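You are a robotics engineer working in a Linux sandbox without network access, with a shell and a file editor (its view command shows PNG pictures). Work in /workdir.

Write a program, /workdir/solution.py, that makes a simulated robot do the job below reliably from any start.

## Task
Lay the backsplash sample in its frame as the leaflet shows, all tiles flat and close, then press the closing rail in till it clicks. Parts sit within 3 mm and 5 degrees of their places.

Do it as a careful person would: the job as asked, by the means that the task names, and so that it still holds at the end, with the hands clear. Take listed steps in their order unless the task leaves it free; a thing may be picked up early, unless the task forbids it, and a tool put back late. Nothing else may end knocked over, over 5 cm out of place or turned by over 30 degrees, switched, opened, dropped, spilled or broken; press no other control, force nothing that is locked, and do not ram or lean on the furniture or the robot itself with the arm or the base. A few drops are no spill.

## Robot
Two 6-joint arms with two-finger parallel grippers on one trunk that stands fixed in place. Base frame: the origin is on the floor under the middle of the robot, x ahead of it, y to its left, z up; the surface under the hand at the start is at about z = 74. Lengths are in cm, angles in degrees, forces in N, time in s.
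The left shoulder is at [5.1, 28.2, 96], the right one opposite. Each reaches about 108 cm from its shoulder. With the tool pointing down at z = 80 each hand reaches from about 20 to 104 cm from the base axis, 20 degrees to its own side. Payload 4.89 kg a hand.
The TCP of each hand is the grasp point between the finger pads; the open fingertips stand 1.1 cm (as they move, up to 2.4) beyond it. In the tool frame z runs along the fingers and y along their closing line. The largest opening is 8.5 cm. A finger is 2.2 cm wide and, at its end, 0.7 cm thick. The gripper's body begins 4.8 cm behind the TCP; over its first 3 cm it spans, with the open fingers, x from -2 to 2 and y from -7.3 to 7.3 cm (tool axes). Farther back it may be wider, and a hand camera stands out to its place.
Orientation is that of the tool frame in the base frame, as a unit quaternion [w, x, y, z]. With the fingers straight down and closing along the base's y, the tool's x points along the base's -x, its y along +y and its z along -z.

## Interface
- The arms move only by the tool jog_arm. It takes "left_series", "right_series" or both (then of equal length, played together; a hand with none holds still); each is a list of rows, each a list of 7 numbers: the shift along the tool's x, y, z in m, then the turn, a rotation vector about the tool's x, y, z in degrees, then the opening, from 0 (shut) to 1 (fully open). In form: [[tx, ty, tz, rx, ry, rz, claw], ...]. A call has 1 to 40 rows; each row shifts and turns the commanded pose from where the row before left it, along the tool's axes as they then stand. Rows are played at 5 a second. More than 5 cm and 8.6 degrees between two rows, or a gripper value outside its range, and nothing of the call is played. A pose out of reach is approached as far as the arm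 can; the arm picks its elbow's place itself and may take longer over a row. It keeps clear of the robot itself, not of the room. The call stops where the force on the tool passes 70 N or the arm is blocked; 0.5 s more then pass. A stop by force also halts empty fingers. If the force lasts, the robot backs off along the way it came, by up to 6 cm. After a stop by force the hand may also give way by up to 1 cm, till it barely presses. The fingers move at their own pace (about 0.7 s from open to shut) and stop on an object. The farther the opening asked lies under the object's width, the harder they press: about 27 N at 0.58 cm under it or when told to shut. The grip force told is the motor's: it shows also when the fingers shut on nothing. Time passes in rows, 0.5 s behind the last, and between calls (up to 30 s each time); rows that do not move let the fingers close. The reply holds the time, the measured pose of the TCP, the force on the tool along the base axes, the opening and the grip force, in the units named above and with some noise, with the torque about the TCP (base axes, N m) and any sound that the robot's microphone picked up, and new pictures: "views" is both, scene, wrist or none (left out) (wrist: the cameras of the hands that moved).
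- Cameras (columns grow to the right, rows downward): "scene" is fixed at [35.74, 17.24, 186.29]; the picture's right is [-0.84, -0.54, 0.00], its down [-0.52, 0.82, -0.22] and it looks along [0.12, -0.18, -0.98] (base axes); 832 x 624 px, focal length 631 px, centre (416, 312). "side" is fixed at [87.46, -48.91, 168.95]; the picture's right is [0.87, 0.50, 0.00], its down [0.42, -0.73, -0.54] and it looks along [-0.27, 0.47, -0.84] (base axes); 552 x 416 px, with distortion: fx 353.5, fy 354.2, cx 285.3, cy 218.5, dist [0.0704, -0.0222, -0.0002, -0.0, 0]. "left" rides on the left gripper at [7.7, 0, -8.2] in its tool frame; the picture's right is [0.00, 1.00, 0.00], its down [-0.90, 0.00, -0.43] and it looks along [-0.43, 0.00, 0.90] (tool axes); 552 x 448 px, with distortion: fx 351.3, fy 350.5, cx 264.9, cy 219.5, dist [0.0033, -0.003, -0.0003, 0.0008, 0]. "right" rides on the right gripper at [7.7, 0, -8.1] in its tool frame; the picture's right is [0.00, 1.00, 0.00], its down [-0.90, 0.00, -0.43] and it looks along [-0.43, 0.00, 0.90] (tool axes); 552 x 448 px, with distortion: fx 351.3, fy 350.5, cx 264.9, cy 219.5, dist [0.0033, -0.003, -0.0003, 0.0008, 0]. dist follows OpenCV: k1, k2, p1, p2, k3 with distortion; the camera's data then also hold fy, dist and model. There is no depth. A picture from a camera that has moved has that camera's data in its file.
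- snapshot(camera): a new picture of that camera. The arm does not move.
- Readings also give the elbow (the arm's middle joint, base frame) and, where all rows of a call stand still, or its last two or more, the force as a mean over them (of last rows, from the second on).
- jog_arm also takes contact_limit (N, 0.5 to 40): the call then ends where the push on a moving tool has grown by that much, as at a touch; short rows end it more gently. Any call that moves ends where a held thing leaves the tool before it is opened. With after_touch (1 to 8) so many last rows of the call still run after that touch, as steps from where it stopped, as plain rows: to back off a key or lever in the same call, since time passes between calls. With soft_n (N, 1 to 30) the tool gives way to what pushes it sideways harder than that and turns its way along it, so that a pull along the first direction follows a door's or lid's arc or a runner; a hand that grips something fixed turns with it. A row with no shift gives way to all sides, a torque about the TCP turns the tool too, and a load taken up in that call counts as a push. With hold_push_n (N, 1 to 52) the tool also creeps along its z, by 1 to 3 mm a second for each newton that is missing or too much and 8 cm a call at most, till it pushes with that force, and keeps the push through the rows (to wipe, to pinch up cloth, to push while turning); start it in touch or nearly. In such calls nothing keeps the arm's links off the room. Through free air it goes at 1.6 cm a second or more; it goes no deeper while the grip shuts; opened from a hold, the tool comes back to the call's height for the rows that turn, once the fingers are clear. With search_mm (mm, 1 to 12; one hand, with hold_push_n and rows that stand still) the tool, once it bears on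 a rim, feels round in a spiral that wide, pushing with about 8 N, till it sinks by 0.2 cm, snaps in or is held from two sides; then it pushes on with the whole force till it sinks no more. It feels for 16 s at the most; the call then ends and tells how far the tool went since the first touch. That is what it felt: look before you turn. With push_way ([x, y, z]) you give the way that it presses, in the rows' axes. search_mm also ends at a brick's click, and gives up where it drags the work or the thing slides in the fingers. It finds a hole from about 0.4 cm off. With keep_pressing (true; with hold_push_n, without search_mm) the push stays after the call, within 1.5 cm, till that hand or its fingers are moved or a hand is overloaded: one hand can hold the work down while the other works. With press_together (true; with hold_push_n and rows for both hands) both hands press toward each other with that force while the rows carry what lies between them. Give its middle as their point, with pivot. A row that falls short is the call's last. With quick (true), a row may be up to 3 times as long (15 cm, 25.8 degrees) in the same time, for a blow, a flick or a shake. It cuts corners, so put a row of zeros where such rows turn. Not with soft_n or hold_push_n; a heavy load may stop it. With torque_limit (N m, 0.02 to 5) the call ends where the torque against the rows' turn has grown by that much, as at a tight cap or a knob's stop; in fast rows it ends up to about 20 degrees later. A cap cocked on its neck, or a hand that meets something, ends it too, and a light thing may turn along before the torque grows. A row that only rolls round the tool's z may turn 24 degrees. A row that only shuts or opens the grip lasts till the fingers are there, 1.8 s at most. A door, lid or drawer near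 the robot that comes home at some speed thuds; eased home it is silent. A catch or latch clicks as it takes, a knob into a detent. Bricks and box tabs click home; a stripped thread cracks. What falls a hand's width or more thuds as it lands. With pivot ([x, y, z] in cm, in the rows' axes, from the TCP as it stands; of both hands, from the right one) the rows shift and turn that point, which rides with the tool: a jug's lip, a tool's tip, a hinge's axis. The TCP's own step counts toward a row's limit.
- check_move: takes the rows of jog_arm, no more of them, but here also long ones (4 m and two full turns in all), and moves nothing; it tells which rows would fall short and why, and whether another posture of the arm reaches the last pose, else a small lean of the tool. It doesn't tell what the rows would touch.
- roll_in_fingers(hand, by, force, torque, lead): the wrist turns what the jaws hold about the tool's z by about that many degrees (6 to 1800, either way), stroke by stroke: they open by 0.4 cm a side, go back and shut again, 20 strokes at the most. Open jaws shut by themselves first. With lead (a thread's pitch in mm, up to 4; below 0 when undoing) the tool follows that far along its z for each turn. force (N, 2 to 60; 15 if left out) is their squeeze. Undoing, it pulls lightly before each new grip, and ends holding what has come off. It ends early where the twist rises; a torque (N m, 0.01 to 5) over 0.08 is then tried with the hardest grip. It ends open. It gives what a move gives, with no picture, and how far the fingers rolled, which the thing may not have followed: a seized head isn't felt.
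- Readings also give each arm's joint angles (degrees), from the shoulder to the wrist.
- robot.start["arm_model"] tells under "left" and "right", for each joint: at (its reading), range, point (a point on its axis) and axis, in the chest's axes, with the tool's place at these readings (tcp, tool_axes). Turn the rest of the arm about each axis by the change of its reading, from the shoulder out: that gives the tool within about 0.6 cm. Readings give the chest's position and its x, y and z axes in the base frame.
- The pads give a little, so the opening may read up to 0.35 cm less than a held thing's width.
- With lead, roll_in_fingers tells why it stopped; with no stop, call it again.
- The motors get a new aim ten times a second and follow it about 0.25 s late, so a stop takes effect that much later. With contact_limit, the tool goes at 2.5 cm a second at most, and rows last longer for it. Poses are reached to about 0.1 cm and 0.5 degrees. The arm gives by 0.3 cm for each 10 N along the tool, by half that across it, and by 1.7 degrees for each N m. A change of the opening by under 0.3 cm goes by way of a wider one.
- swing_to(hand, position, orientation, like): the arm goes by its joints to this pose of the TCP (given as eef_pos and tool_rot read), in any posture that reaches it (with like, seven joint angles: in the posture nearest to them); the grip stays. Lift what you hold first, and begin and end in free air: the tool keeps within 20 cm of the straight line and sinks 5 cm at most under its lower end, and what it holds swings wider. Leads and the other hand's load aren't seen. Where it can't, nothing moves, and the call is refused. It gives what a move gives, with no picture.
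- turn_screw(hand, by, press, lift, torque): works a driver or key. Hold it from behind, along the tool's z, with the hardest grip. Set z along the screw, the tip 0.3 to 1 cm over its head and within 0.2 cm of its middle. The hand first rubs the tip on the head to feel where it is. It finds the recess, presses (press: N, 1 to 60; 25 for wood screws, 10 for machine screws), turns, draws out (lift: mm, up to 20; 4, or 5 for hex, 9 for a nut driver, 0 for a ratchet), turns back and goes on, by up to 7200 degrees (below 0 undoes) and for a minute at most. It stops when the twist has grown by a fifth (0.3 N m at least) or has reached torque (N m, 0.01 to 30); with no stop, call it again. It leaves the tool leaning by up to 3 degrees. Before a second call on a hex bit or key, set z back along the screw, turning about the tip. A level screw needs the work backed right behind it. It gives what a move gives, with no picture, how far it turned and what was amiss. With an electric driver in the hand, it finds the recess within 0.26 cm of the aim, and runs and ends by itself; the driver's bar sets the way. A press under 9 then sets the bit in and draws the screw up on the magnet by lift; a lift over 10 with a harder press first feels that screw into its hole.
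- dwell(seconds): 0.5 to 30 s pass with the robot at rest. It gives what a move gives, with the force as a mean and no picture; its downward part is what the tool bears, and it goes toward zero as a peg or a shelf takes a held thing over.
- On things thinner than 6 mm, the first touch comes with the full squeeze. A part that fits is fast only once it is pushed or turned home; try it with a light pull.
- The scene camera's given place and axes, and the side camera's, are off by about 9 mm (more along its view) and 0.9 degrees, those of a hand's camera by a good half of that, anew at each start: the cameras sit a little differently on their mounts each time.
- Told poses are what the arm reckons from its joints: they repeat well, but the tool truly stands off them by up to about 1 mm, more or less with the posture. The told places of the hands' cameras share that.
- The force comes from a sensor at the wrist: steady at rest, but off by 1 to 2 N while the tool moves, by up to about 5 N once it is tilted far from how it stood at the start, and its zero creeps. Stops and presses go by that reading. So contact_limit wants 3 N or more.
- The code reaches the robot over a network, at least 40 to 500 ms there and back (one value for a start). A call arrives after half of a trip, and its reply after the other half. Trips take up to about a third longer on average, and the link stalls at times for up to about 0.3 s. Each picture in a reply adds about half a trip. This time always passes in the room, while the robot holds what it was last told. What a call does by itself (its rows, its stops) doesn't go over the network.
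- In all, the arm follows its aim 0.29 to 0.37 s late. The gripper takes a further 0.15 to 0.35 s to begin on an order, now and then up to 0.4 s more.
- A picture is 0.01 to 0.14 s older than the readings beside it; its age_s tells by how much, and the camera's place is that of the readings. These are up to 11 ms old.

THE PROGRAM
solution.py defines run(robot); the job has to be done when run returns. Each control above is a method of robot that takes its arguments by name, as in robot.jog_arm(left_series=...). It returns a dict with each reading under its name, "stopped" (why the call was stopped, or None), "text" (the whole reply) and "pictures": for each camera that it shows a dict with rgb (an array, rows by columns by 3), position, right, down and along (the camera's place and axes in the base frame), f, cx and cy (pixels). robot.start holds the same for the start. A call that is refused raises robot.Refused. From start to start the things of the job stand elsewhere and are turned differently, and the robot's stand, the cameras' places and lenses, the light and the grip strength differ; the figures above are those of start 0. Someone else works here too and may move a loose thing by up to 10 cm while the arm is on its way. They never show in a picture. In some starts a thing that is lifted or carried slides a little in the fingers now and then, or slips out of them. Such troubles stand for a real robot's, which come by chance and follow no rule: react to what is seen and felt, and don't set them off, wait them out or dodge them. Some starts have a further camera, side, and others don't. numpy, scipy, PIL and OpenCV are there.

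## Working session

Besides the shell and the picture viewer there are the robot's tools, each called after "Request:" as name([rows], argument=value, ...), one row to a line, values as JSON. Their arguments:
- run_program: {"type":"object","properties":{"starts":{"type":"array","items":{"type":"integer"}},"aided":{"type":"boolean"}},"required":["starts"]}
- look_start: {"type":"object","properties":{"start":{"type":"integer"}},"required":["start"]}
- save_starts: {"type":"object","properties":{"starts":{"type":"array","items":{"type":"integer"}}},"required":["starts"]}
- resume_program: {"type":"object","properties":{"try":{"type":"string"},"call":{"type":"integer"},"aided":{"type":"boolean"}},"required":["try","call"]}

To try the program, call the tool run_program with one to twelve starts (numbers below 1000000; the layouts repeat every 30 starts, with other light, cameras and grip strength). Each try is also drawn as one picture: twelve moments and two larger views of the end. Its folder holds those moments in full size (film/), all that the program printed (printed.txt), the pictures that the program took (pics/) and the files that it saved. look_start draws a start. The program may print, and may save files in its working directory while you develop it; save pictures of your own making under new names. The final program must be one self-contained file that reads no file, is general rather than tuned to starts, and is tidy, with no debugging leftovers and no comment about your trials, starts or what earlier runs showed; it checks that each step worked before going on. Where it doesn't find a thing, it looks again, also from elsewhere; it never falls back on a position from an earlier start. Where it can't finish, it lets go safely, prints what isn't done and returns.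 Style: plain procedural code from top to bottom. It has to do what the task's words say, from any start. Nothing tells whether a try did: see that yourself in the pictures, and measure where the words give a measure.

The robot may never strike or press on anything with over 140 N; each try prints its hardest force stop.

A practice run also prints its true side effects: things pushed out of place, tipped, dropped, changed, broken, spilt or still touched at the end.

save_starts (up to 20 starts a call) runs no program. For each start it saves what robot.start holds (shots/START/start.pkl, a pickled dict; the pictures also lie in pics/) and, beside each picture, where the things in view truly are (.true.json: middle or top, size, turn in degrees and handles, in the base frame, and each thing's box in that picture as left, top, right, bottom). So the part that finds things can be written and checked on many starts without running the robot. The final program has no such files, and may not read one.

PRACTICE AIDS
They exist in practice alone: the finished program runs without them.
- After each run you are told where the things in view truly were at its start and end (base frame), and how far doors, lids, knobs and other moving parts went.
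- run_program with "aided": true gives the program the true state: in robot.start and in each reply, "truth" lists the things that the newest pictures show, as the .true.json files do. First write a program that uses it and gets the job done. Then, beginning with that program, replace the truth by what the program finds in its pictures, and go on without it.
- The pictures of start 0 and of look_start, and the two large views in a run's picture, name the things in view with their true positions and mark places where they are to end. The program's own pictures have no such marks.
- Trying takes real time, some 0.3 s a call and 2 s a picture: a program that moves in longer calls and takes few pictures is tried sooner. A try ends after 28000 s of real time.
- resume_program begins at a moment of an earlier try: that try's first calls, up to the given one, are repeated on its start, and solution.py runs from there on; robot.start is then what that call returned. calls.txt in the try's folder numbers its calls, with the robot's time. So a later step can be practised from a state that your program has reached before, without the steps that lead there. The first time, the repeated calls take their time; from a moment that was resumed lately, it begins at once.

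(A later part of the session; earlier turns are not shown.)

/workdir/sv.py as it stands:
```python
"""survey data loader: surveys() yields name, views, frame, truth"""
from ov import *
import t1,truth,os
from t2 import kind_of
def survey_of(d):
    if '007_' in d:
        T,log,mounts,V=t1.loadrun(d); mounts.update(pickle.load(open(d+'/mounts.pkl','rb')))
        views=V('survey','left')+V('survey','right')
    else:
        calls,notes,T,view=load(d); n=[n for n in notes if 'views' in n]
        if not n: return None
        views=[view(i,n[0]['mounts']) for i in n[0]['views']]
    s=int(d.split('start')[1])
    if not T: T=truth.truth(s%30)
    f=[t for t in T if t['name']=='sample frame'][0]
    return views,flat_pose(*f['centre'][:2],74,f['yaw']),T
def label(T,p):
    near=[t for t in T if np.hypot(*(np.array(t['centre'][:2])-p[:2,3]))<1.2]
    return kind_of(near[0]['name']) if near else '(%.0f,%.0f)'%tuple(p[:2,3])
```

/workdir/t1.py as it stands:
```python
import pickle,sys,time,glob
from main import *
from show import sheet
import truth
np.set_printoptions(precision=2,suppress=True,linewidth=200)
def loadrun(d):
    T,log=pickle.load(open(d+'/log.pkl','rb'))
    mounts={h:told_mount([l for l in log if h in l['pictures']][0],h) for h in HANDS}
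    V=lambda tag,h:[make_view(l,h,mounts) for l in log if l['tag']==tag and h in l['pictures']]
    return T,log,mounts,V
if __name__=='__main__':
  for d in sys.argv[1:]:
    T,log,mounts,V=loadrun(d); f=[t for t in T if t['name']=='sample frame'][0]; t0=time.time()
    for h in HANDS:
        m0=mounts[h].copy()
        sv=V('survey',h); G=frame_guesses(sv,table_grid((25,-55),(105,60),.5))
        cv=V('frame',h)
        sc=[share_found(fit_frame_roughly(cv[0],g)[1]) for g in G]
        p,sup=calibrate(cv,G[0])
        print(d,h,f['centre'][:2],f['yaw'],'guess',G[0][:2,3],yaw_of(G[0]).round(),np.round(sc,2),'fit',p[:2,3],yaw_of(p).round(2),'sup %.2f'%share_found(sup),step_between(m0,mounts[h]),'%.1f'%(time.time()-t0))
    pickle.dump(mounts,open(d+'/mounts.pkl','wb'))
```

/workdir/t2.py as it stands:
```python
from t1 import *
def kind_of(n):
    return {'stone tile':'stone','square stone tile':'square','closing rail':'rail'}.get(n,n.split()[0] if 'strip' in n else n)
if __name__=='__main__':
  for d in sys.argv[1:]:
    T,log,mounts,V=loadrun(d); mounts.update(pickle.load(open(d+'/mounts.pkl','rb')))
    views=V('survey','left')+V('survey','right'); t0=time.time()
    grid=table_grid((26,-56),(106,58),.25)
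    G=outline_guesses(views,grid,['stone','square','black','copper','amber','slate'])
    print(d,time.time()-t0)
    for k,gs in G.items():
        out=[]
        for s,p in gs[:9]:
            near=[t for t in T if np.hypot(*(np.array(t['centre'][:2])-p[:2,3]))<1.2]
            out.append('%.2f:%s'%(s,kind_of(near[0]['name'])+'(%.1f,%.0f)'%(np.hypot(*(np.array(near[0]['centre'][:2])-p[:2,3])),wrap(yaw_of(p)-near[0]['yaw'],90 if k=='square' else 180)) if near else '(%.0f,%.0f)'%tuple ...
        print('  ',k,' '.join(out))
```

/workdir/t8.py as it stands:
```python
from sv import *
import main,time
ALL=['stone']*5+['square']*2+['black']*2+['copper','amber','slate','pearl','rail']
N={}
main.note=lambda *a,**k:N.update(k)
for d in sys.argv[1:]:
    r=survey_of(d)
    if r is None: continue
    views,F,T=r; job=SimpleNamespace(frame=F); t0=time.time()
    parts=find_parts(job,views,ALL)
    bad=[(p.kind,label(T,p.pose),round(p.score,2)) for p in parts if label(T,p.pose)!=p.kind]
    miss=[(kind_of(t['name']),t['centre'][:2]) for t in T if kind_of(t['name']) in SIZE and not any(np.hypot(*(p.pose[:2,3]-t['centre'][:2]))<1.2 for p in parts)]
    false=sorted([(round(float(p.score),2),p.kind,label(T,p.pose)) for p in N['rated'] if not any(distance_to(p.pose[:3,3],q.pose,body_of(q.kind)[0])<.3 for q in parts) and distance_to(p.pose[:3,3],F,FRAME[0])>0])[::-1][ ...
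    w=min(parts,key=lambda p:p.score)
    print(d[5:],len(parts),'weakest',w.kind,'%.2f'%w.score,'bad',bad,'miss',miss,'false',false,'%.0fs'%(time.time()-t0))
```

Request:
run_program(starts=[20,26,10,3], aided=true)

```text
start 20: the program ran to its end; ended at 170 s after 78 calls; force stops 0; side effects: bs tile10 is still touched; picture: runs/013_start20/film.png
truly, at the start (base frame, cm): sample frame middle [62.4, 1.3, 75.3], turned -93.0 degrees; stone tile middle [70.9, 41.3, 74.6], turned 48.0 degrees; stone tile middle [47.2, 37.6, 74.6], turned -124.0 degrees; black strip middle [35.1, -7.0, 74.6], turned 16.0 degrees; amber strip middle [40.6, -24.4, 74.6], turned 3.0 degrees; slate strip middle [51.9, -18.2, 74.6], turned -87.0 degrees; black strip middle [60.7, -23.9, 74.6], turned -77.0 degrees; copper strip middle [41.0, -18.1, 74.6], turned -178.0 degrees; pearl strip middle [40.5, -31.4, 74.6], turned 47.0 degrees; square stone tile middle [65.2, 20.2, 74.6], turned -114.0 degrees; stone tile middle [34.6, 3.6, 74.6], turned 8.0 degrees; square stone tile middle [61.2, -37.3, 74.6], turned -96.0 degrees; stone tile middle [54.4, 22.0, 74.6], turned -122.0 degrees; stone tile middle [38.7, 15.8, 74.6], turned 169.0 degrees; closing rail middle [73.8, -32.5, 75.9], turned -89.0 degrees; drilled stile middle [53.6, -47.5, 85.4], turned -90.0 degrees
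truly, at the end (base frame, cm): sample frame middle [62.4, 1.3, 75.3], turned -93.0 degrees; stone tile middle [70.9, 41.3, 74.6], turned 48.0 degrees; stone tile middle [47.2, 37.6, 74.6], turned -124.0 degrees; black strip middle [35.1, -7.0, 74.6], turned 16.0 degrees; amber strip middle [40.6, -24.4, 74.6], turned 3.0 degrees; slate strip middle [51.9, -18.2, 74.6], turned -87.0 degrees; black strip middle [60.7, -23.9, 74.6], turned -77.0 degrees; copper strip middle [41.0, -18.1, 74.6], turned -178.0 degrees; pearl strip middle [40.5, -31.4, 74.6], turned 47.0 degrees; square stone tile middle [65.2, 20.2, 74.6], turned -114.0 degrees; stone tile middle [67.9, -4.1, 78.0], turned 87.0 degrees; square stone tile middle [61.2, -37.3, 74.6], turned -96.0 degrees; stone tile middle [70.2, 5.8, 76.0], turned 86.0 degrees; stone tile middle [38.7, 15.8, 74.6], turned 169.0 degrees; closing rail middle [73.8, -32.5, 75.9], turned -89.0 degrees; leaflet middle [87.9, -11.9, 87.3], turned -91.0 degrees
Not done: stone

start 26: the program ran to its end; ended at 196 s after 85 calls; force stops 0; side effects: bs tile3 is still touched; picture: runs/013_start26/film.png
truly, at the start (base frame, cm): sample frame middle [59.6, 0.2, 75.3], turned -90.0 degrees; stone tile middle [69.1, 32.3, 74.6], turned -88.0 degrees; stone tile middle [35.3, 14.7, 74.6], turned -132.0 degrees; black strip middle [52.9, -22.6, 74.6], turned -110.0 degrees; amber strip middle [38.6, -19.0, 74.6], turned -10.0 degrees; slate strip middle [37.2, -12.2, 74.6], turned 125.0 degrees; black strip middle [60.3, -20.2, 74.6], turned -88.0 degrees; copper strip middle [68.0, -21.9, 74.6], turned 86.0 degrees; pearl strip middle [40.7, -44.2, 74.6], turned 98.0 degrees; square stone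 tile middle [71.4, 17.5, 74.6], turned 91.0 degrees; stone tile middle [56.5, 21.0, 74.6], turned -162.0 degrees; square stone tile middle [64.0, -35.3, 74.6], turned -128.0 degrees; stone tile middle [78.5, 27.6, 74.6], turned 117.0 degrees; stone tile middle [40.6, 33.6, 74.6], turned 46.0 degrees; closing rail middle [74.1, -31.6, 75.9], turned -88.0 degrees; drilled stile middle [53.6, -47.5, 85.4], turned -90.0 degrees
truly, at the end (base frame, cm): sample frame middle [59.6, 0.2, 75.3], turned -90.0 degrees; stone tile middle [69.1, 32.3, 74.6], turned -88.0 degrees; stone tile middle [52.5, -4.8, 76.0], turned -91.0 degrees; black strip middle [57.5, -3.5, 79.5], turned -91.0 degrees; amber strip middle [38.6, -19.0, 74.6], turned -10.0 degrees; slate strip middle [37.2, -12.2, 74.6], turned 125.0 degrees; black strip middle [60.3, -20.2, 74.6], turned -88.0 degrees; copper strip middle [68.0, -21.9, 74.6], turned 86.0 degrees; pearl strip middle [40.7, -44.2, 74.6], turned 98.0 degrees; square stone tile middle [71.4, 17.5, 74.6], turned 91.0 degrees; stone tile middle [52.8, 5.2, 76.0], turned 89.0 degrees; square stone tile middle [64.0, -35.3, 74.6], turned -128.0 degrees; stone tile middle [78.5, 27.6, 74.6], turned 117.0 degrees; stone tile middle [40.6, 33.6, 74.6], turned 46.0 degrees; closing rail middle [74.1, -31.6, 75.9], turned -88.0 degrees; leaflet middle [87.3, -1.0, 87.3], turned -89.0 degrees
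Not done: black

start 10: the program ran to its end; ended at 716 s after 327 calls; force stops 0; side effects: none; picture: runs/013_start10/film.png
truly, at the start (base frame, cm): sample frame middle [65.6, 4.2, 75.3], turned -91.0 degrees; stone tile middle [45.3, 26.1, 74.6], turned 95.0 degrees; stone tile middle [41.6, 10.0, 74.6], turned 29.0 degrees; black strip middle [54.8, -19.3, 74.6], turned 163.0 degrees; amber strip middle [58.1, -34.4, 74.6], turned -157.0 degrees; slate strip middle [69.1, -16.1, 74.6], turned -31.0 degrees; black strip middle [44.2, -5.4, 74.6], turned 47.0 degrees; copper strip middle [39.4, -21.9, 74.6], turned -91.0 degrees; pearl strip middle [49.1, -28.7, 74.6], turned -1.0 degrees; square stone tile middle [67.4, 22.5, 74.6], turned 82.0 degrees; stone tile middle [54.4, 37.5, 74.6], turned 111.0 degrees; square stone tile middle [67.1, -31.7, 74.6], turned 144.0 degrees; stone tile middle [76.1, 42.3, 74.6], turned -103.0 degrees; stone tile middle [76.2, 23.9, 74.6], turned -76.0 degrees; closing rail middle [77.4, -24.1, 75.9], turned -92.0 degrees; drilled stile middle [58.6, -42.5, 85.4], turned -90.0 degrees
truly, at the end (base frame, cm): sample frame middle [65.6, 4.2, 75.3], turned -91.0 degrees; stone tile middle [63.2, 4.3, 76.0], turned 88.0 degrees; stone tile middle [73.0, -1.0, 76.0], turned 89.0 degrees; black strip middle [68.0, 0.6, 76.0], turned -92.0 degrees; amber strip middle [69.6, -2.4, 76.0], turned -91.0 degrees; slate strip middle [68.3, 10.6, 76.0], turned -92.0 degrees; black strip middle [69.9, 7.6, 76.0], turned -91.0 degrees; copper strip middle [66.6, 7.7, 76.0], turned 88.0 degrees; pearl strip middle [66.3, -2.3, 76.0], turned 88.0 degrees; square stone tile middle [63.4, 11.8, 76.0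], turned -1.0 degrees; stone tile middle [54.4, 37.5, 74.6], turned 111.0 degrees; square stone tile middle [67.1, -31.7, 74.6], turned 144.0 degrees; stone tile middle [76.1, 42.3, 74.6], turned -103.0 degrees; stone tile middle [73.2, 9.1, 76.0], turned -91.0 degrees; closing rail middle [77.4, -24.1, 75.9], turned -92.0 degrees; rail holder middle [77.4, -24.1, 74.8], turned -92.0 degrees
Not done: square

start 3: the program ran to its end; ended at 721 s after 350 calls; force stops 0; side effects: bs rail is still touched; picture: runs/013_start3/film.png
truly, at the start (base frame, cm): sample frame middle [67.8, -4.0, 75.3], turned -89.0 degrees; stone tile middle [47.9, 24.6, 74.6], turned 50.0 degrees; stone tile middle [37.9, 10.7, 74.6], turned 99.0 degrees; black strip middle [33.2, -18.6, 74.6], turned 10.0 degrees; amber strip middle [55.6, -34.2, 74.6], turned -82.0 degrees; slate strip middle [43.5, -34.7, 74.6], turned -71.0 degrees; black strip middle [61.7, -26.1, 74.6], turned 82.0 degrees; copper strip middle [71.9, -31.8, 74.6], turned 94.0 degrees; pearl strip middle [49.4, -27.8, 74.6], turned 79.0 degrees; square stone tile middle [83.2, 27.1, 74.6], turned -97.0 degrees; stone tile middle [61.6, 16.0, 74.6], turned -24.0 degrees; square stone tile middle [46.5, -17.8, 74.6], turned 66.0 degrees; stone tile middle [66.9, 28.1, 74.6], turned -81.0 degrees; stone tile middle [57.5, 41.0, 74.6], turned -84.0 degrees; closing rail middle [78.3, -34.8, 75.9], turned -94.0 degrees; drilled stile middle [58.6, -52.5, 85.4], turned -90.0 degrees
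truly, at the end (base frame, cm): sample frame middle [67.9, -4.0, 75.3], turned -89.0 degrees; stone tile middle [60.4, 0.9, 76.0], turned -90.0 degrees; stone tile middle [65.5, -4.0, 76.0], turned 91.0 degrees; black strip middle [70.5, -7.5, 76.0], turned 91.0 degrees; amber strip middle [72.2, -10.5, 76.0], turned -89.0 degrees; slate strip middle [70.4, 2.5, 76.0], turned -89.0 degrees; black strip middle [72.1, -0.4, 76.0], turned -89.0 degrees; copper strip middle [68.8, -0.5, 76.0], turned 91.0 degrees; pearl strip middle [68.9, -10.5, 76.0], turned 91.0 degrees; square stone tile middle [65.6, -11.5, 76.0], turned 1.0 degrees; stone tile middle [75.4, 1.1, 76.0], turned -89.0 degrees; square stone tile middle [65.3, 3.5, 76.0], turned 1.0 degrees; stone tile middle [75.5, -9.0, 76.0], turned 91.0 degrees; stone tile middle [60.6, -9.1, 76.0], turned -89.0 degrees; closing rail middle [56.0, -3.8, 76.7], turned 91.0 degrees; leaflet middle [92.5, -4.8, 87.3], turned -90.0 degrees
```

```bash
cd /workdir
cut -c1-150 runs/013_start3/notes.txt | grep -v -E 'refit|gripped| frame | push '
```

```text
#34 t64 parts black(62,-26)1.10 pearl(49,-28)1.06 amber(56,-34)1.02 copper(72,-32)1.00 stone(38,11)0.99 stone(67,28)0.98 square(46,-18)0.98 stone(58,4
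#42 t94 held stone [-0.08  0.04 -0.08 -0.   -0.3  -0.02] true[-0.08  0.01  0.06] y0.4 tilt0 sup 0.91 1:18/20 3:14/19 5:21/21 6:16/16 10:1/1
#45 t100 nudged 0.02 True [0.7, -0.7, 0.0]
#46 t102 landed [-0.02 -1.84  0.  ] False True [0.6, 0.1, 0.4]
#51 t114 pushed [-0.    0.06 -0.02  0.   -0.23 -0.09] False [-0.2, -0.3, 0.6]
#55 t119 check stone [ 0.11 -0.04 -0.09] true[0.08 0.04 0.02] y0.3 tilt0 sup 0.91 0:12/16 3:15/15 6:7/7 7:7/7
#63 t136 held stone [-0.09  0.04 -0.07 -0.   -0.35  0.17] true[-0.09 -0.01  0.06] y0.4 tilt1 sup 0.97 1:19/20 3:18/19 5:21/21 6:16/16 10:1/1 11:1/1
#66 t142 nudged 0.08 True [-0.9, 1.1, -0.8]
#68 t147 landed [-0.01 -1.81  0.01] False True [1.2, -0.1, 1.2]
#73 t158 pushed [ 0.03 -0.02 -0.03  0.11  0.23  0.08] False [-3.2, -0.2, 1.4]
#77 t163 check stone [-0.05 -0.05 -0.42] true[-0.03  0.04  0.02] y0.3 tilt0 sup 0.80 0:8/16 3:15/15 6:7/7 7:6/7
#86 t185 held black [ 0.07  0.06 -0.03 -0.03 -0.24 -0.31] true[ 0.01 -0.03 -0.01] y0.2 tilt0 sup 0.73 1:16/33 3:24/24 4:7/7
#89 t191 nudged 0.07 True [-0.2, -0.5, -0.7]
#90 t193 landed [ 0.07 -1.94  0.01] False False [0.0, 0.8, 2.0]
#97 t207 pushed [ 0.06  0.03 -0.24 -0.    0.34  0.25] False [-10.9, -1.0, 1.3]
#101 t212 check black [-0.05 -0.35 -0.37] true[ 0.   -0.63  0.02] y0.7 tilt0 sup 0.49 0:15/22 3:6/22 7:1/1
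#122 t253 parts slate(44,-35)1.12 pearl(49,-28)1.03 amber(55,-26)1.00 copper(72,-32)1.00 stone(38,11)0.99 square(46,-18)0.97 stone(58,41)0.97 stone(48
#130 t282 held amber [ 0.09  0.03  0.04 -0.01 -0.28 -0.02] true[0.08 0.07 0.02] y-0.4 tilt0 sup 0.68 1:4/8 3:2/4 4:6/6 7:5/5 8:0/1 9:0/1
#133 t288 nudged 0.03 True [0.7, 1.8, -0.7]
#134 t290 landed [-0.03 -1.9   0.03] False True [0.3, 0.6, 0.9]
#141 t304 pushed [ 0.06 -0.03 -0.09 -0.23  0.23 -0.08] False [-6.1, 0.2, 1.3]
#145 t310 check amber [-0.07 -0.01  0.72] true[-0.15 -0.01  0.02] y0.3 tilt0 sup 0.83 0:8/11 3:11/11 6:0/1 7:1/1
#153 t326 held slate [-0.05 -0.02  0.    0.01 -0.04 -0.06] true[ 0.01  0.05 -0.02] y0.0 tilt0 sup 0.46 1:1/4 3:0/7 5:6/6 6:3/5 10:0/1 11:1/1
#156 t332 nudged 0.08 True [-0.1, -0.7, -0.5]
#157 t334 landed [ 0.07 -2.    0.02] False True [-0.2, -0.2, 0.5]
#162 t346 pushed [ 0.02  0.    0.06 -0.34  0.11 -0.12] False [-0.1, 0.4, 0.1]
#166 t351 check slate [ 0.09 -0.1   0.48] true[ 0.11 -0.33  0.02] y0.4 tilt0 sup 0.67 0:11/11 3:3/11 6:1/1 7:1/1
#174 t367 held black [ 0.02  0.07 -0.05 -0.03 -0.15 -0.28] true[ 0.13  0.06 -0.04] y0.4 tilt0 sup 0.65 1:11/29 3:15/15 4:7/7
#177 t374 nudged 0.03 True [-0.3, 0.9, -0.3]
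#178 t376 landed [-0.02 -2.03  0.03] False True [0.0, 0.6, 0.6]
#183 t388 pushed [-0.02 -0.03  0.03 -0.11 -0.12 -0.23] False [-0.4, 0.4, -0.9]
#187 t392 check black [ 0.    0.06 -0.66] true[-0.17 -0.09  0.02] y0.3 tilt0 sup 0.60 0:15/22 3:12/23 6:0/1 7:1/1
#195 t408 held copper [ 0.06 -0.08 -0.04  0.04  0.1  -0.36] true[-0.02  0.02  0.05] y-0.1 tilt0 sup 0.80 1:18/18 3:19/30 5:8/8
#198 t415 nudged 0.09 True [-0.2, -0.7, 0.1]
#199 t416 landed [ 0.04 -2.01 -0.02] False True [-0.4, 0.0, 0.8]
#204 t429 pushed [-0.03 -0.01 -0.03 -0.35  0.34 -0.1 ] False [-0.9, 0.9, 0.1]
#208 t433 check copper [-0.05 -0.15  0.11] true[ 0.14 -0.08  0.02] y0.4 tilt0 sup 0.79 0:13/23 3:23/23 7:2/2
#216 t449 held pearl [ 0.1  -0.    0.04  0.   -0.2  -0.07] true[ 0.18 -0.02 -0.  ] y0.2 tilt0 sup 0.54 1:2/7 3:1/4 4:5/6 7:4/5 8:0/1 9:1/1
#219 t456 nudged 0.01 True [0.0, 1.4, 0.0]
#220 t458 landed [-0.01 -1.96  0.01] False True [-0.2, 0.8, 0.9]
#226 t471 pushed [-0.08  0.03 -0.03  0.   -0.11 -0.41] False [-0.2, 1.1, 0.0]
#230 t476 check pearl [-0.06 -0.15  0.42] true[-0.17 -0.03  0.02] y0.3 tilt0 sup 0.96 0:11/11 3:12/12 6:1/2 7:2/2
#238 t490 held square [-0.14 -0.01 -0.04  0.   -0.54  0.06] true[-0.    0.06 -0.03] y0.1 tilt0 sup 0.90 1:2/2 3:0/3 5:22/22 6:19/20 10:1/2 11:2/2
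#241 t497 nudged 0.06 True [0.0, -0.7, -1.2]
#242 t499 landed [ 0.04 -1.95  0.02] False True [-0.1, -0.3, 0.0]
#247 t511 pushed [ 0.    0.03 -0.09 -0.34  0.11 -0.09] False [-2.0, 0.8, 0.0]
#251 t515 check square [ 0.1  -0.02  0.43] true[0.03 0.35 0.02] y0.4 tilt0 sup 0.75 0:8/8 3:0/8 5:8/8 6:8/8
#260 t534 held stone [-0.07  0.04 -0.04 -0.02 -0.03 -0.04] true[-0.05 -0.02  0.04] y-0.5 tilt0 sup 0.95 1:20/21 3:16/19 5:21/21 6:16/16 10:1/1
#263 t541 nudged 0.06 True [1.1, -0.9, -0.5]
#264 t543 landed [ 0.06 -1.88 -0.02] False True [0.4, 0.2, 0.6]
#269 t556 pushed [ 0.02  0.03 -0.09  0.12 -0.23  0.06] False [-1.1, 0.2, 0.7]
#273 t560 check stone [ 0.08 -0.06 -0.19] true[0.13 0.   0.02] y-0.6 tilt0 sup 0.90 0:12/17 3:16/16 6:8/8 7:8/8
#281 t577 held square [-0.05  0.01 -0.07 -0.   -0.71 -0.  ] true[-0.01  0.04  0.02] y-0.3 tilt0 sup 0.86 1:2/3 3:2/2 5:19/19 6:12/17 10:1/1 11:1/1
#284 t582 nudged 0.13 True [1.1, 0.3, 0.3]
#286 t588 landed [-0.11 -1.91  0.04] False True [1.1, 0.3, 0.7]
#291 t599 pushed [-0.03 -0.03  0.04  0.34 -0.11  0.15] False [-1.7, 0.5, 0.6]
#295 t604 check square [-0.16  0.22  0.1 ] true[-0.13  0.17  0.02] y0.5 tilt0 sup 0.97 0:8/8 3:7/7 4:6/7 7:8/8
#303 t620 held stone [ 0.05 -0.04 -0.04  0.02  0.11 -0.02] true[ 0.02  0.01 -0.01] y0.0 tilt1 sup 0.90 1:18/19 3:18/21 4:21/21 7:12/16 8:1/1 9:1/1
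#306 t627 nudged 0.05 True [0.3, -1.5, -0.8]
#307 t628 landed [ 0.01 -1.86  0.  ] False True [0.6, 0.2, 1.0]
#312 t640 pushed [-0.02 -0.   -0.06 -0.11 -0.23  0.14] False [-1.3, 0.6, 0.9]
#316 t645 check stone [ 0.11 -0.03 -0.04] true[0.12 0.05 0.02] y-0.6 tilt0 sup 0.92 0:16/18 3:15/17 6:8/8 7:8/8
#324 t662 held stone [ 0.08 -0.04 -0.05  0.01  0.12  0.07] true[-0.04  0.    0.06] y-0.2 tilt0 sup 0.87 1:17/19 3:21/21 4:21/21 7:8/16 9:1/1
#327 t668 nudged 0.08 True [0.3, 0.9, 0.3]
#329 t672 landed [-0.04 -1.87  0.03] False True [0.5, 0.7, 1.0]
#334 t684 pushed [-0.02  0.04 -0.03  0.12 -0.11  0.21] False [-2.5, -0.3, 0.5]
#338 t689 check stone [-0.09  0.08 -0.66] true[-0.11  0.12  0.02] y0.3 tilt0 sup 0.90 0:13/17 3:16/17 6:8/8 7:8/8
#348 t714 held rail [-0.01 -0.08  0.08  0.04 -1.   -0.16] true[-0.21 -0.07 -0.27] y0.0 tilt1 sup 0.91 1:32/40 3:48/48
#350 t720 rail landed [-0.17 -0.32  0.83 -0.33  0.24  0.26] stopped in row 17 (right hand): the force on the tool changed by as much as was asked; the
```

```bash
cd /workdir && for s in 20 26; do echo == $s; cut -c1-170 runs/013_start$s/notes.txt; done; echo == 10; cut -c1-200 runs/013_start10/notes.txt | tail -12
```

```text
== 20
#34 t68 parts black(61,-24)1.20 copper(41,-18)1.06 pearl(40,-32)1.05 slate(52,-18)1.00 amber(40,-24)1.00 stone(34,4)0.99 stone(54,22)0.97 stone(47,38)0.96 square(65,20)0.
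#36 t89 refit stone [ 0.04 -0.21  0.74] [ 0.69  0.02 -0.08  0.04] sup 1.00 1:25/25 3:25/25 4:14/14 7:11/11
#39 t95 gripped stone 4.96 21.8 [-0.03 -0.03  0.07  0.1   0.06  0.09]
#42 t102 held stone [ 0.14 -0.05 -0.08  0.02  0.08 -0.07] true[ 0.09  0.04 -0.02] y0.2 tilt0 sup 0.92 1:21/21 3:15/22 4:23/23 7:17/17 8:1/1 9:1/1
#42 t102 frame [-0.03 -0.06  0.  ] sup 0.93 12:29/29 15:30/30 18:12/12 27:6/8 30:53/56 31:45/54
#45 t110 nudged -0.03 True [0.2, -0.9, -1.7]
#46 t112 landed [-0.05 -1.84  0.04] False True [-0.4, -1.2, 0.2]
#50 t120 push 2.35 False [-0.1, -0.4, -0.1]
#51 t123 push -0.01 False [-1.0, 0.4, 0.8]
#51 t123 pushed [-0.01  0.01 -0.04 -0.12 -0.11  0.09] False [-1.0, 0.4, 0.8]
#55 t128 frame [-0.    0.05 -0.03] sup 0.94 12:16/17 15:39/39 18:3/3 19:3/3 27:2/2 29:13/22 30:33/33 39:2/2 40:32/32 43:32/34
#55 t128 check stone [ 0.1  -0.05 -0.01] true[ 0.08 -0.04  0.02] y-0.5 tilt0 sup 1.00 0:16/16 3:16/16 6:7/7 7:7/7
#57 t132 refit stone [ 0.14 -0.04 -0.67] [ 0.74  0.04 -0.13  0.05] sup 1.00 1:25/25 3:25/25 4:14/14 7:11/11
#60 t138 gripped stone 4.96 22.1 [-0.03 -0.01  0.07 -0.    0.   -0.28]
#63 t144 held stone [-0.02  0.05 -0.09 -0.01 -0.08 -0.08] true[ 0.04  0.   -0.41] y0.4 tilt0 sup 0.53 1:22/23 3:1/22 4:23/24 7:0/18 8:1/1 9:0/1
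#63 t144 frame [0.03 0.04 0.07] sup 0.91 12:13/15 15:30/30 19:12/12 22:1/1 39:6/8 42:45/58 43:59/59
#65 t148 early [ 0.56  0.04  1.31 -0.05 -3.9   0.01]
#68 t151 held stone [-0.02  0.05 -0.09 -0.01 -0.11 -0.08] true[ 0.08  0.08 -0.37] y0.4 tilt0 sup 0.53 1:22/23 3:0/22 4:24/24 7:0/18 8:1/1 9:0/1
#68 t151 frame [-0.01 -0.5   0.02] sup 0.83 7:1/1 12:1/4 15:17/28 19:11/11 39:0/8 42:50/55 43:56/56
#70 t154 early [ 0.58 -0.03  1.29 -0.05 -3.9  -0.01]
#73 t158 held stone [-0.02  0.05 -0.1  -0.01 -0.11 -0.09] true[ 0.03  0.04 -0.39] y0.4 tilt0 sup 0.53 1:22/23 3:0/22 4:24/24 7:0/18 8:1/1 9:0/1
#73 t158 frame [ 0.01  0.49 -0.06] sup 0.83 12:14/27 15:30/30 19:11/11 22:1/1 39:6/8 42:42/60 43:61/61
#76 t164 nudged 0.12 True [-0.2, 0.5, -0.4]
#78 t168 landed [-0.07 -1.75  0.42] False True [-0.1, 0.2, 0.0]
== 26
#34 t66 parts pearl(39,-45)1.07 stone(41,34)1.00 amber(38,-19)0.99 stone(56,20)0.91 black(53,-22)0.90 stone(69,32)0.89 stone(79,27)0.86 stone(36,14)0.85 square(72,17)0.81
#36 t87 refit stone [0.11 0.15 1.38] [ 0.66  0.12 -0.3   0.06] sup 1.00 1:25/25 3:25/25 4:13/13 7:11/11
#39 t93 gripped stone 5.01 29.8 [-0.01 -0.03  0.05  0.05 -0.11  0.08]
#42 t98 held stone [ 0.05 -0.05 -0.09  0.02  0.18 -0.05] true[-0.09  0.06 -0.01] y1.5 tilt0 sup 0.92 1:15/22 3:23/23 4:23/23 7:17/17 8:1/1
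#42 t98 frame [ 0.17 -0.45 -0.19] sup 0.62 6:56/61 12:0/32 15:6/27 18:10/11 27:0/7 30:45/52 31:28/51 40:18/23
#45 t105 nudged 0.09 True [-0.3, 1.6, -0.7]
#46 t107 landed [ 0.07 -1.82  0.03] False True [0.4, 0.7, 0.8]
#50 t120 push 2.37 False [-0.3, 0.1, 0.7]
#51 t124 push -0.01 False [0.4, 0.3, 0.6]
#51 t124 pushed [-0.01 -0.01  0.06  0.    0.   -0.13] False [0.4, 0.3, 0.6]
#55 t128 frame [-0.06 -0.04 -0.01] sup 0.62 12:0/16 15:37/38 18:3/3 19:0/3 27:0/2 29:8/21 30:32/32 39:0/2 40:1/32 43:32/33
#55 t128 check stone [ 0.18 -0.01 -0.96] true[0.1  0.04 0.02] y0.4 tilt0 sup 0.67 0:16/16 3:0/15 6:7/7 7:7/7
#57 t136 refit stone [ 0.28  0.37 -0.82] [ 0.66  0.02 -0.08  0.03] sup 1.00 1:25/25 3:25/25 4:14/14 7:11/11
#60 t141 gripped stone 5.01 29.8 [ 0.06 -0.01  0.15  0.03 -0.23 -0.31]
#63 t148 held stone [ 0.01 -0.02 -0.07  0.02  0.27  0.01] true[-0.2   0.03  0.02] y1.1 tilt0 sup 0.70 1:22/23 3:4/23 4:18/23 7:16/17 8:1/1
#63 t148 frame [-0.14 -0.    0.17] sup 0.74 7:70/70 12:0/14 15:27/27 19:11/11 22:1/1 29:9/11 39:0/8 42:15/59 43:61/61
#66 t154 nudged 0.16 True [-0.3, -1.0, -0.7]
#68 t158 landed [-0.16 -1.8   0.03] False True [0.0, 0.2, 0.5]
#72 t167 push 2.3 False [-0.1, 0.7, 1.2]
#73 t170 push 0.02 False [1.2, 0.5, 0.5]
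#73 t170 pushed [ 0.02 -0.06 -0.02 -0.   -0.11 -0.2 ] False [1.2, 0.5, 0.5]
#77 t175 frame [ 0.15  0.1  -0.12] sup 0.92 12:1/1 15:38/38 18:1/3 19:0/3 27:0/2 29:18/21 30:33/33 39:0/2 40:21/21 43:32/32
#77 t175 check stone [-0.11  0.08 -2.33] true[-0.1  -0.12  0.02] y0.4 tilt0 sup 0.82 0:10/16 3:9/9 6:6/7 7:7/7
#80 t185 refit black [ 0.22  0.65 -1.76] [-0.66 -0.02  0.11  0.12] sup 0.86 1:24/32 3:32/32 4:3/3 7:0/2
#83 t191 gripped black 1.64 29.9 [ 0.1   0.04  0.03 -0.13  0.19 -0.17]
#86 t196 held black [ 0.08  0.01 -0.01 -0.    0.06  0.01] true[-0.4  -0.03  0.01] y0.2 tilt0 sup 0.28 1:9/34 2:0/17 4:6/6 7:1/1
#86 t196 frame [ 0.51  0.19 -1.39] sup 0.41 15:13/34 18:9/11 27:0/8 30:4/64 31:47/54 40:0/7
== 10
#247 t532 push 0.03 False [-0.9, -0.1, 0.8]
#247 t532 pushed [ 0.03  0.03  0.    0.23 -0.12  0.36] False [-0.9, -0.1, 0.8]
#251 t537 frame [ 0.15 -0.06  0.08] sup 0.93 6:2/2 7:2/2 12:0/1 15:35/35 25:1/3 27:2/2 29:2/9 30:34/34 37:3/3 39:2/2 40:17/17 43:34/34
#251 t537 check stone [ 0.07  0.03 -0.2 ] true[0.08 0.08 0.02] y-0.7 tilt0 sup 0.90 0:17/17 3:16/16 6:3/8 7:8/8
#254 t546 refit square [0.15 0.01 5.49] [ 0.65 -0.03 -0.03  0.04] sup 1.00 1:12/12 2:13/13 6:11/11 7:11/11
#271 t578 parts square(67,-32)1.00 stone(54,38)0.98 stone(76,42)0.93 rail(77,-24)0.77
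#273 t588 refit square [0.15 0.03 5.61] [ 0.65 -0.02 -0.05  0.04] sup 1.00 1:12/12 2:13/13 6:11/11 7:11/11
#290 t624 parts square(67,-32)1.00 stone(54,38)0.98 stone(76,42)0.94 rail(78,-24)0.77
#292 t634 refit square [0.16 0.01 5.63] [ 0.65 -0.03 -0.03  0.03] sup 1.00 1:12/12 2:13/13 6:11/11 7:11/11
#309 t668 parts square(67,-32)1.00 stone(54,38)0.97 stone(76,42)0.93 rail(77,-24)0.77
#311 t681 refit square [0.16 0.03 5.54] [ 0.65 -0.03 -0.04  0.04] sup 1.00 1:12/12 2:13/13 6:11/11 7:11/11
#328 t716 parts square(67,-32)1.01 stone(54,38)0.98 stone(76,42)0.94 rail(77,-24)0.77
```

```bash
cd /workdir && ls && cat build.sh && wc -l src/*
```

```text
build.sh
cl.py
dev_tail.py
devlib.py
exp.py
feat.pkl
geo.py
leaf.py
main.py
ov.py
pics
runs
shots
show.py
solution.py
src
start0
sv.py
t1.py
t2.py
t3.py
t4.py
t5.py
t6.py
t7.py
t8.py
truth.py
x22.npy
#!/bin/bash
cat src/[a-y]_*.py > main.py
if [ "$1" = final ]; then cp main.py solution.py; else cat main.py dev_tail.py > solution.py; fi
  106 src/a_geometry.py
  325 src/b_vision.py
  149 src/c_arms.py
  123 src/d_finding.py
  258 src/e_tiles.py
   27 src/f_rail.py
   20 src/g_run.py
 1008 total
```

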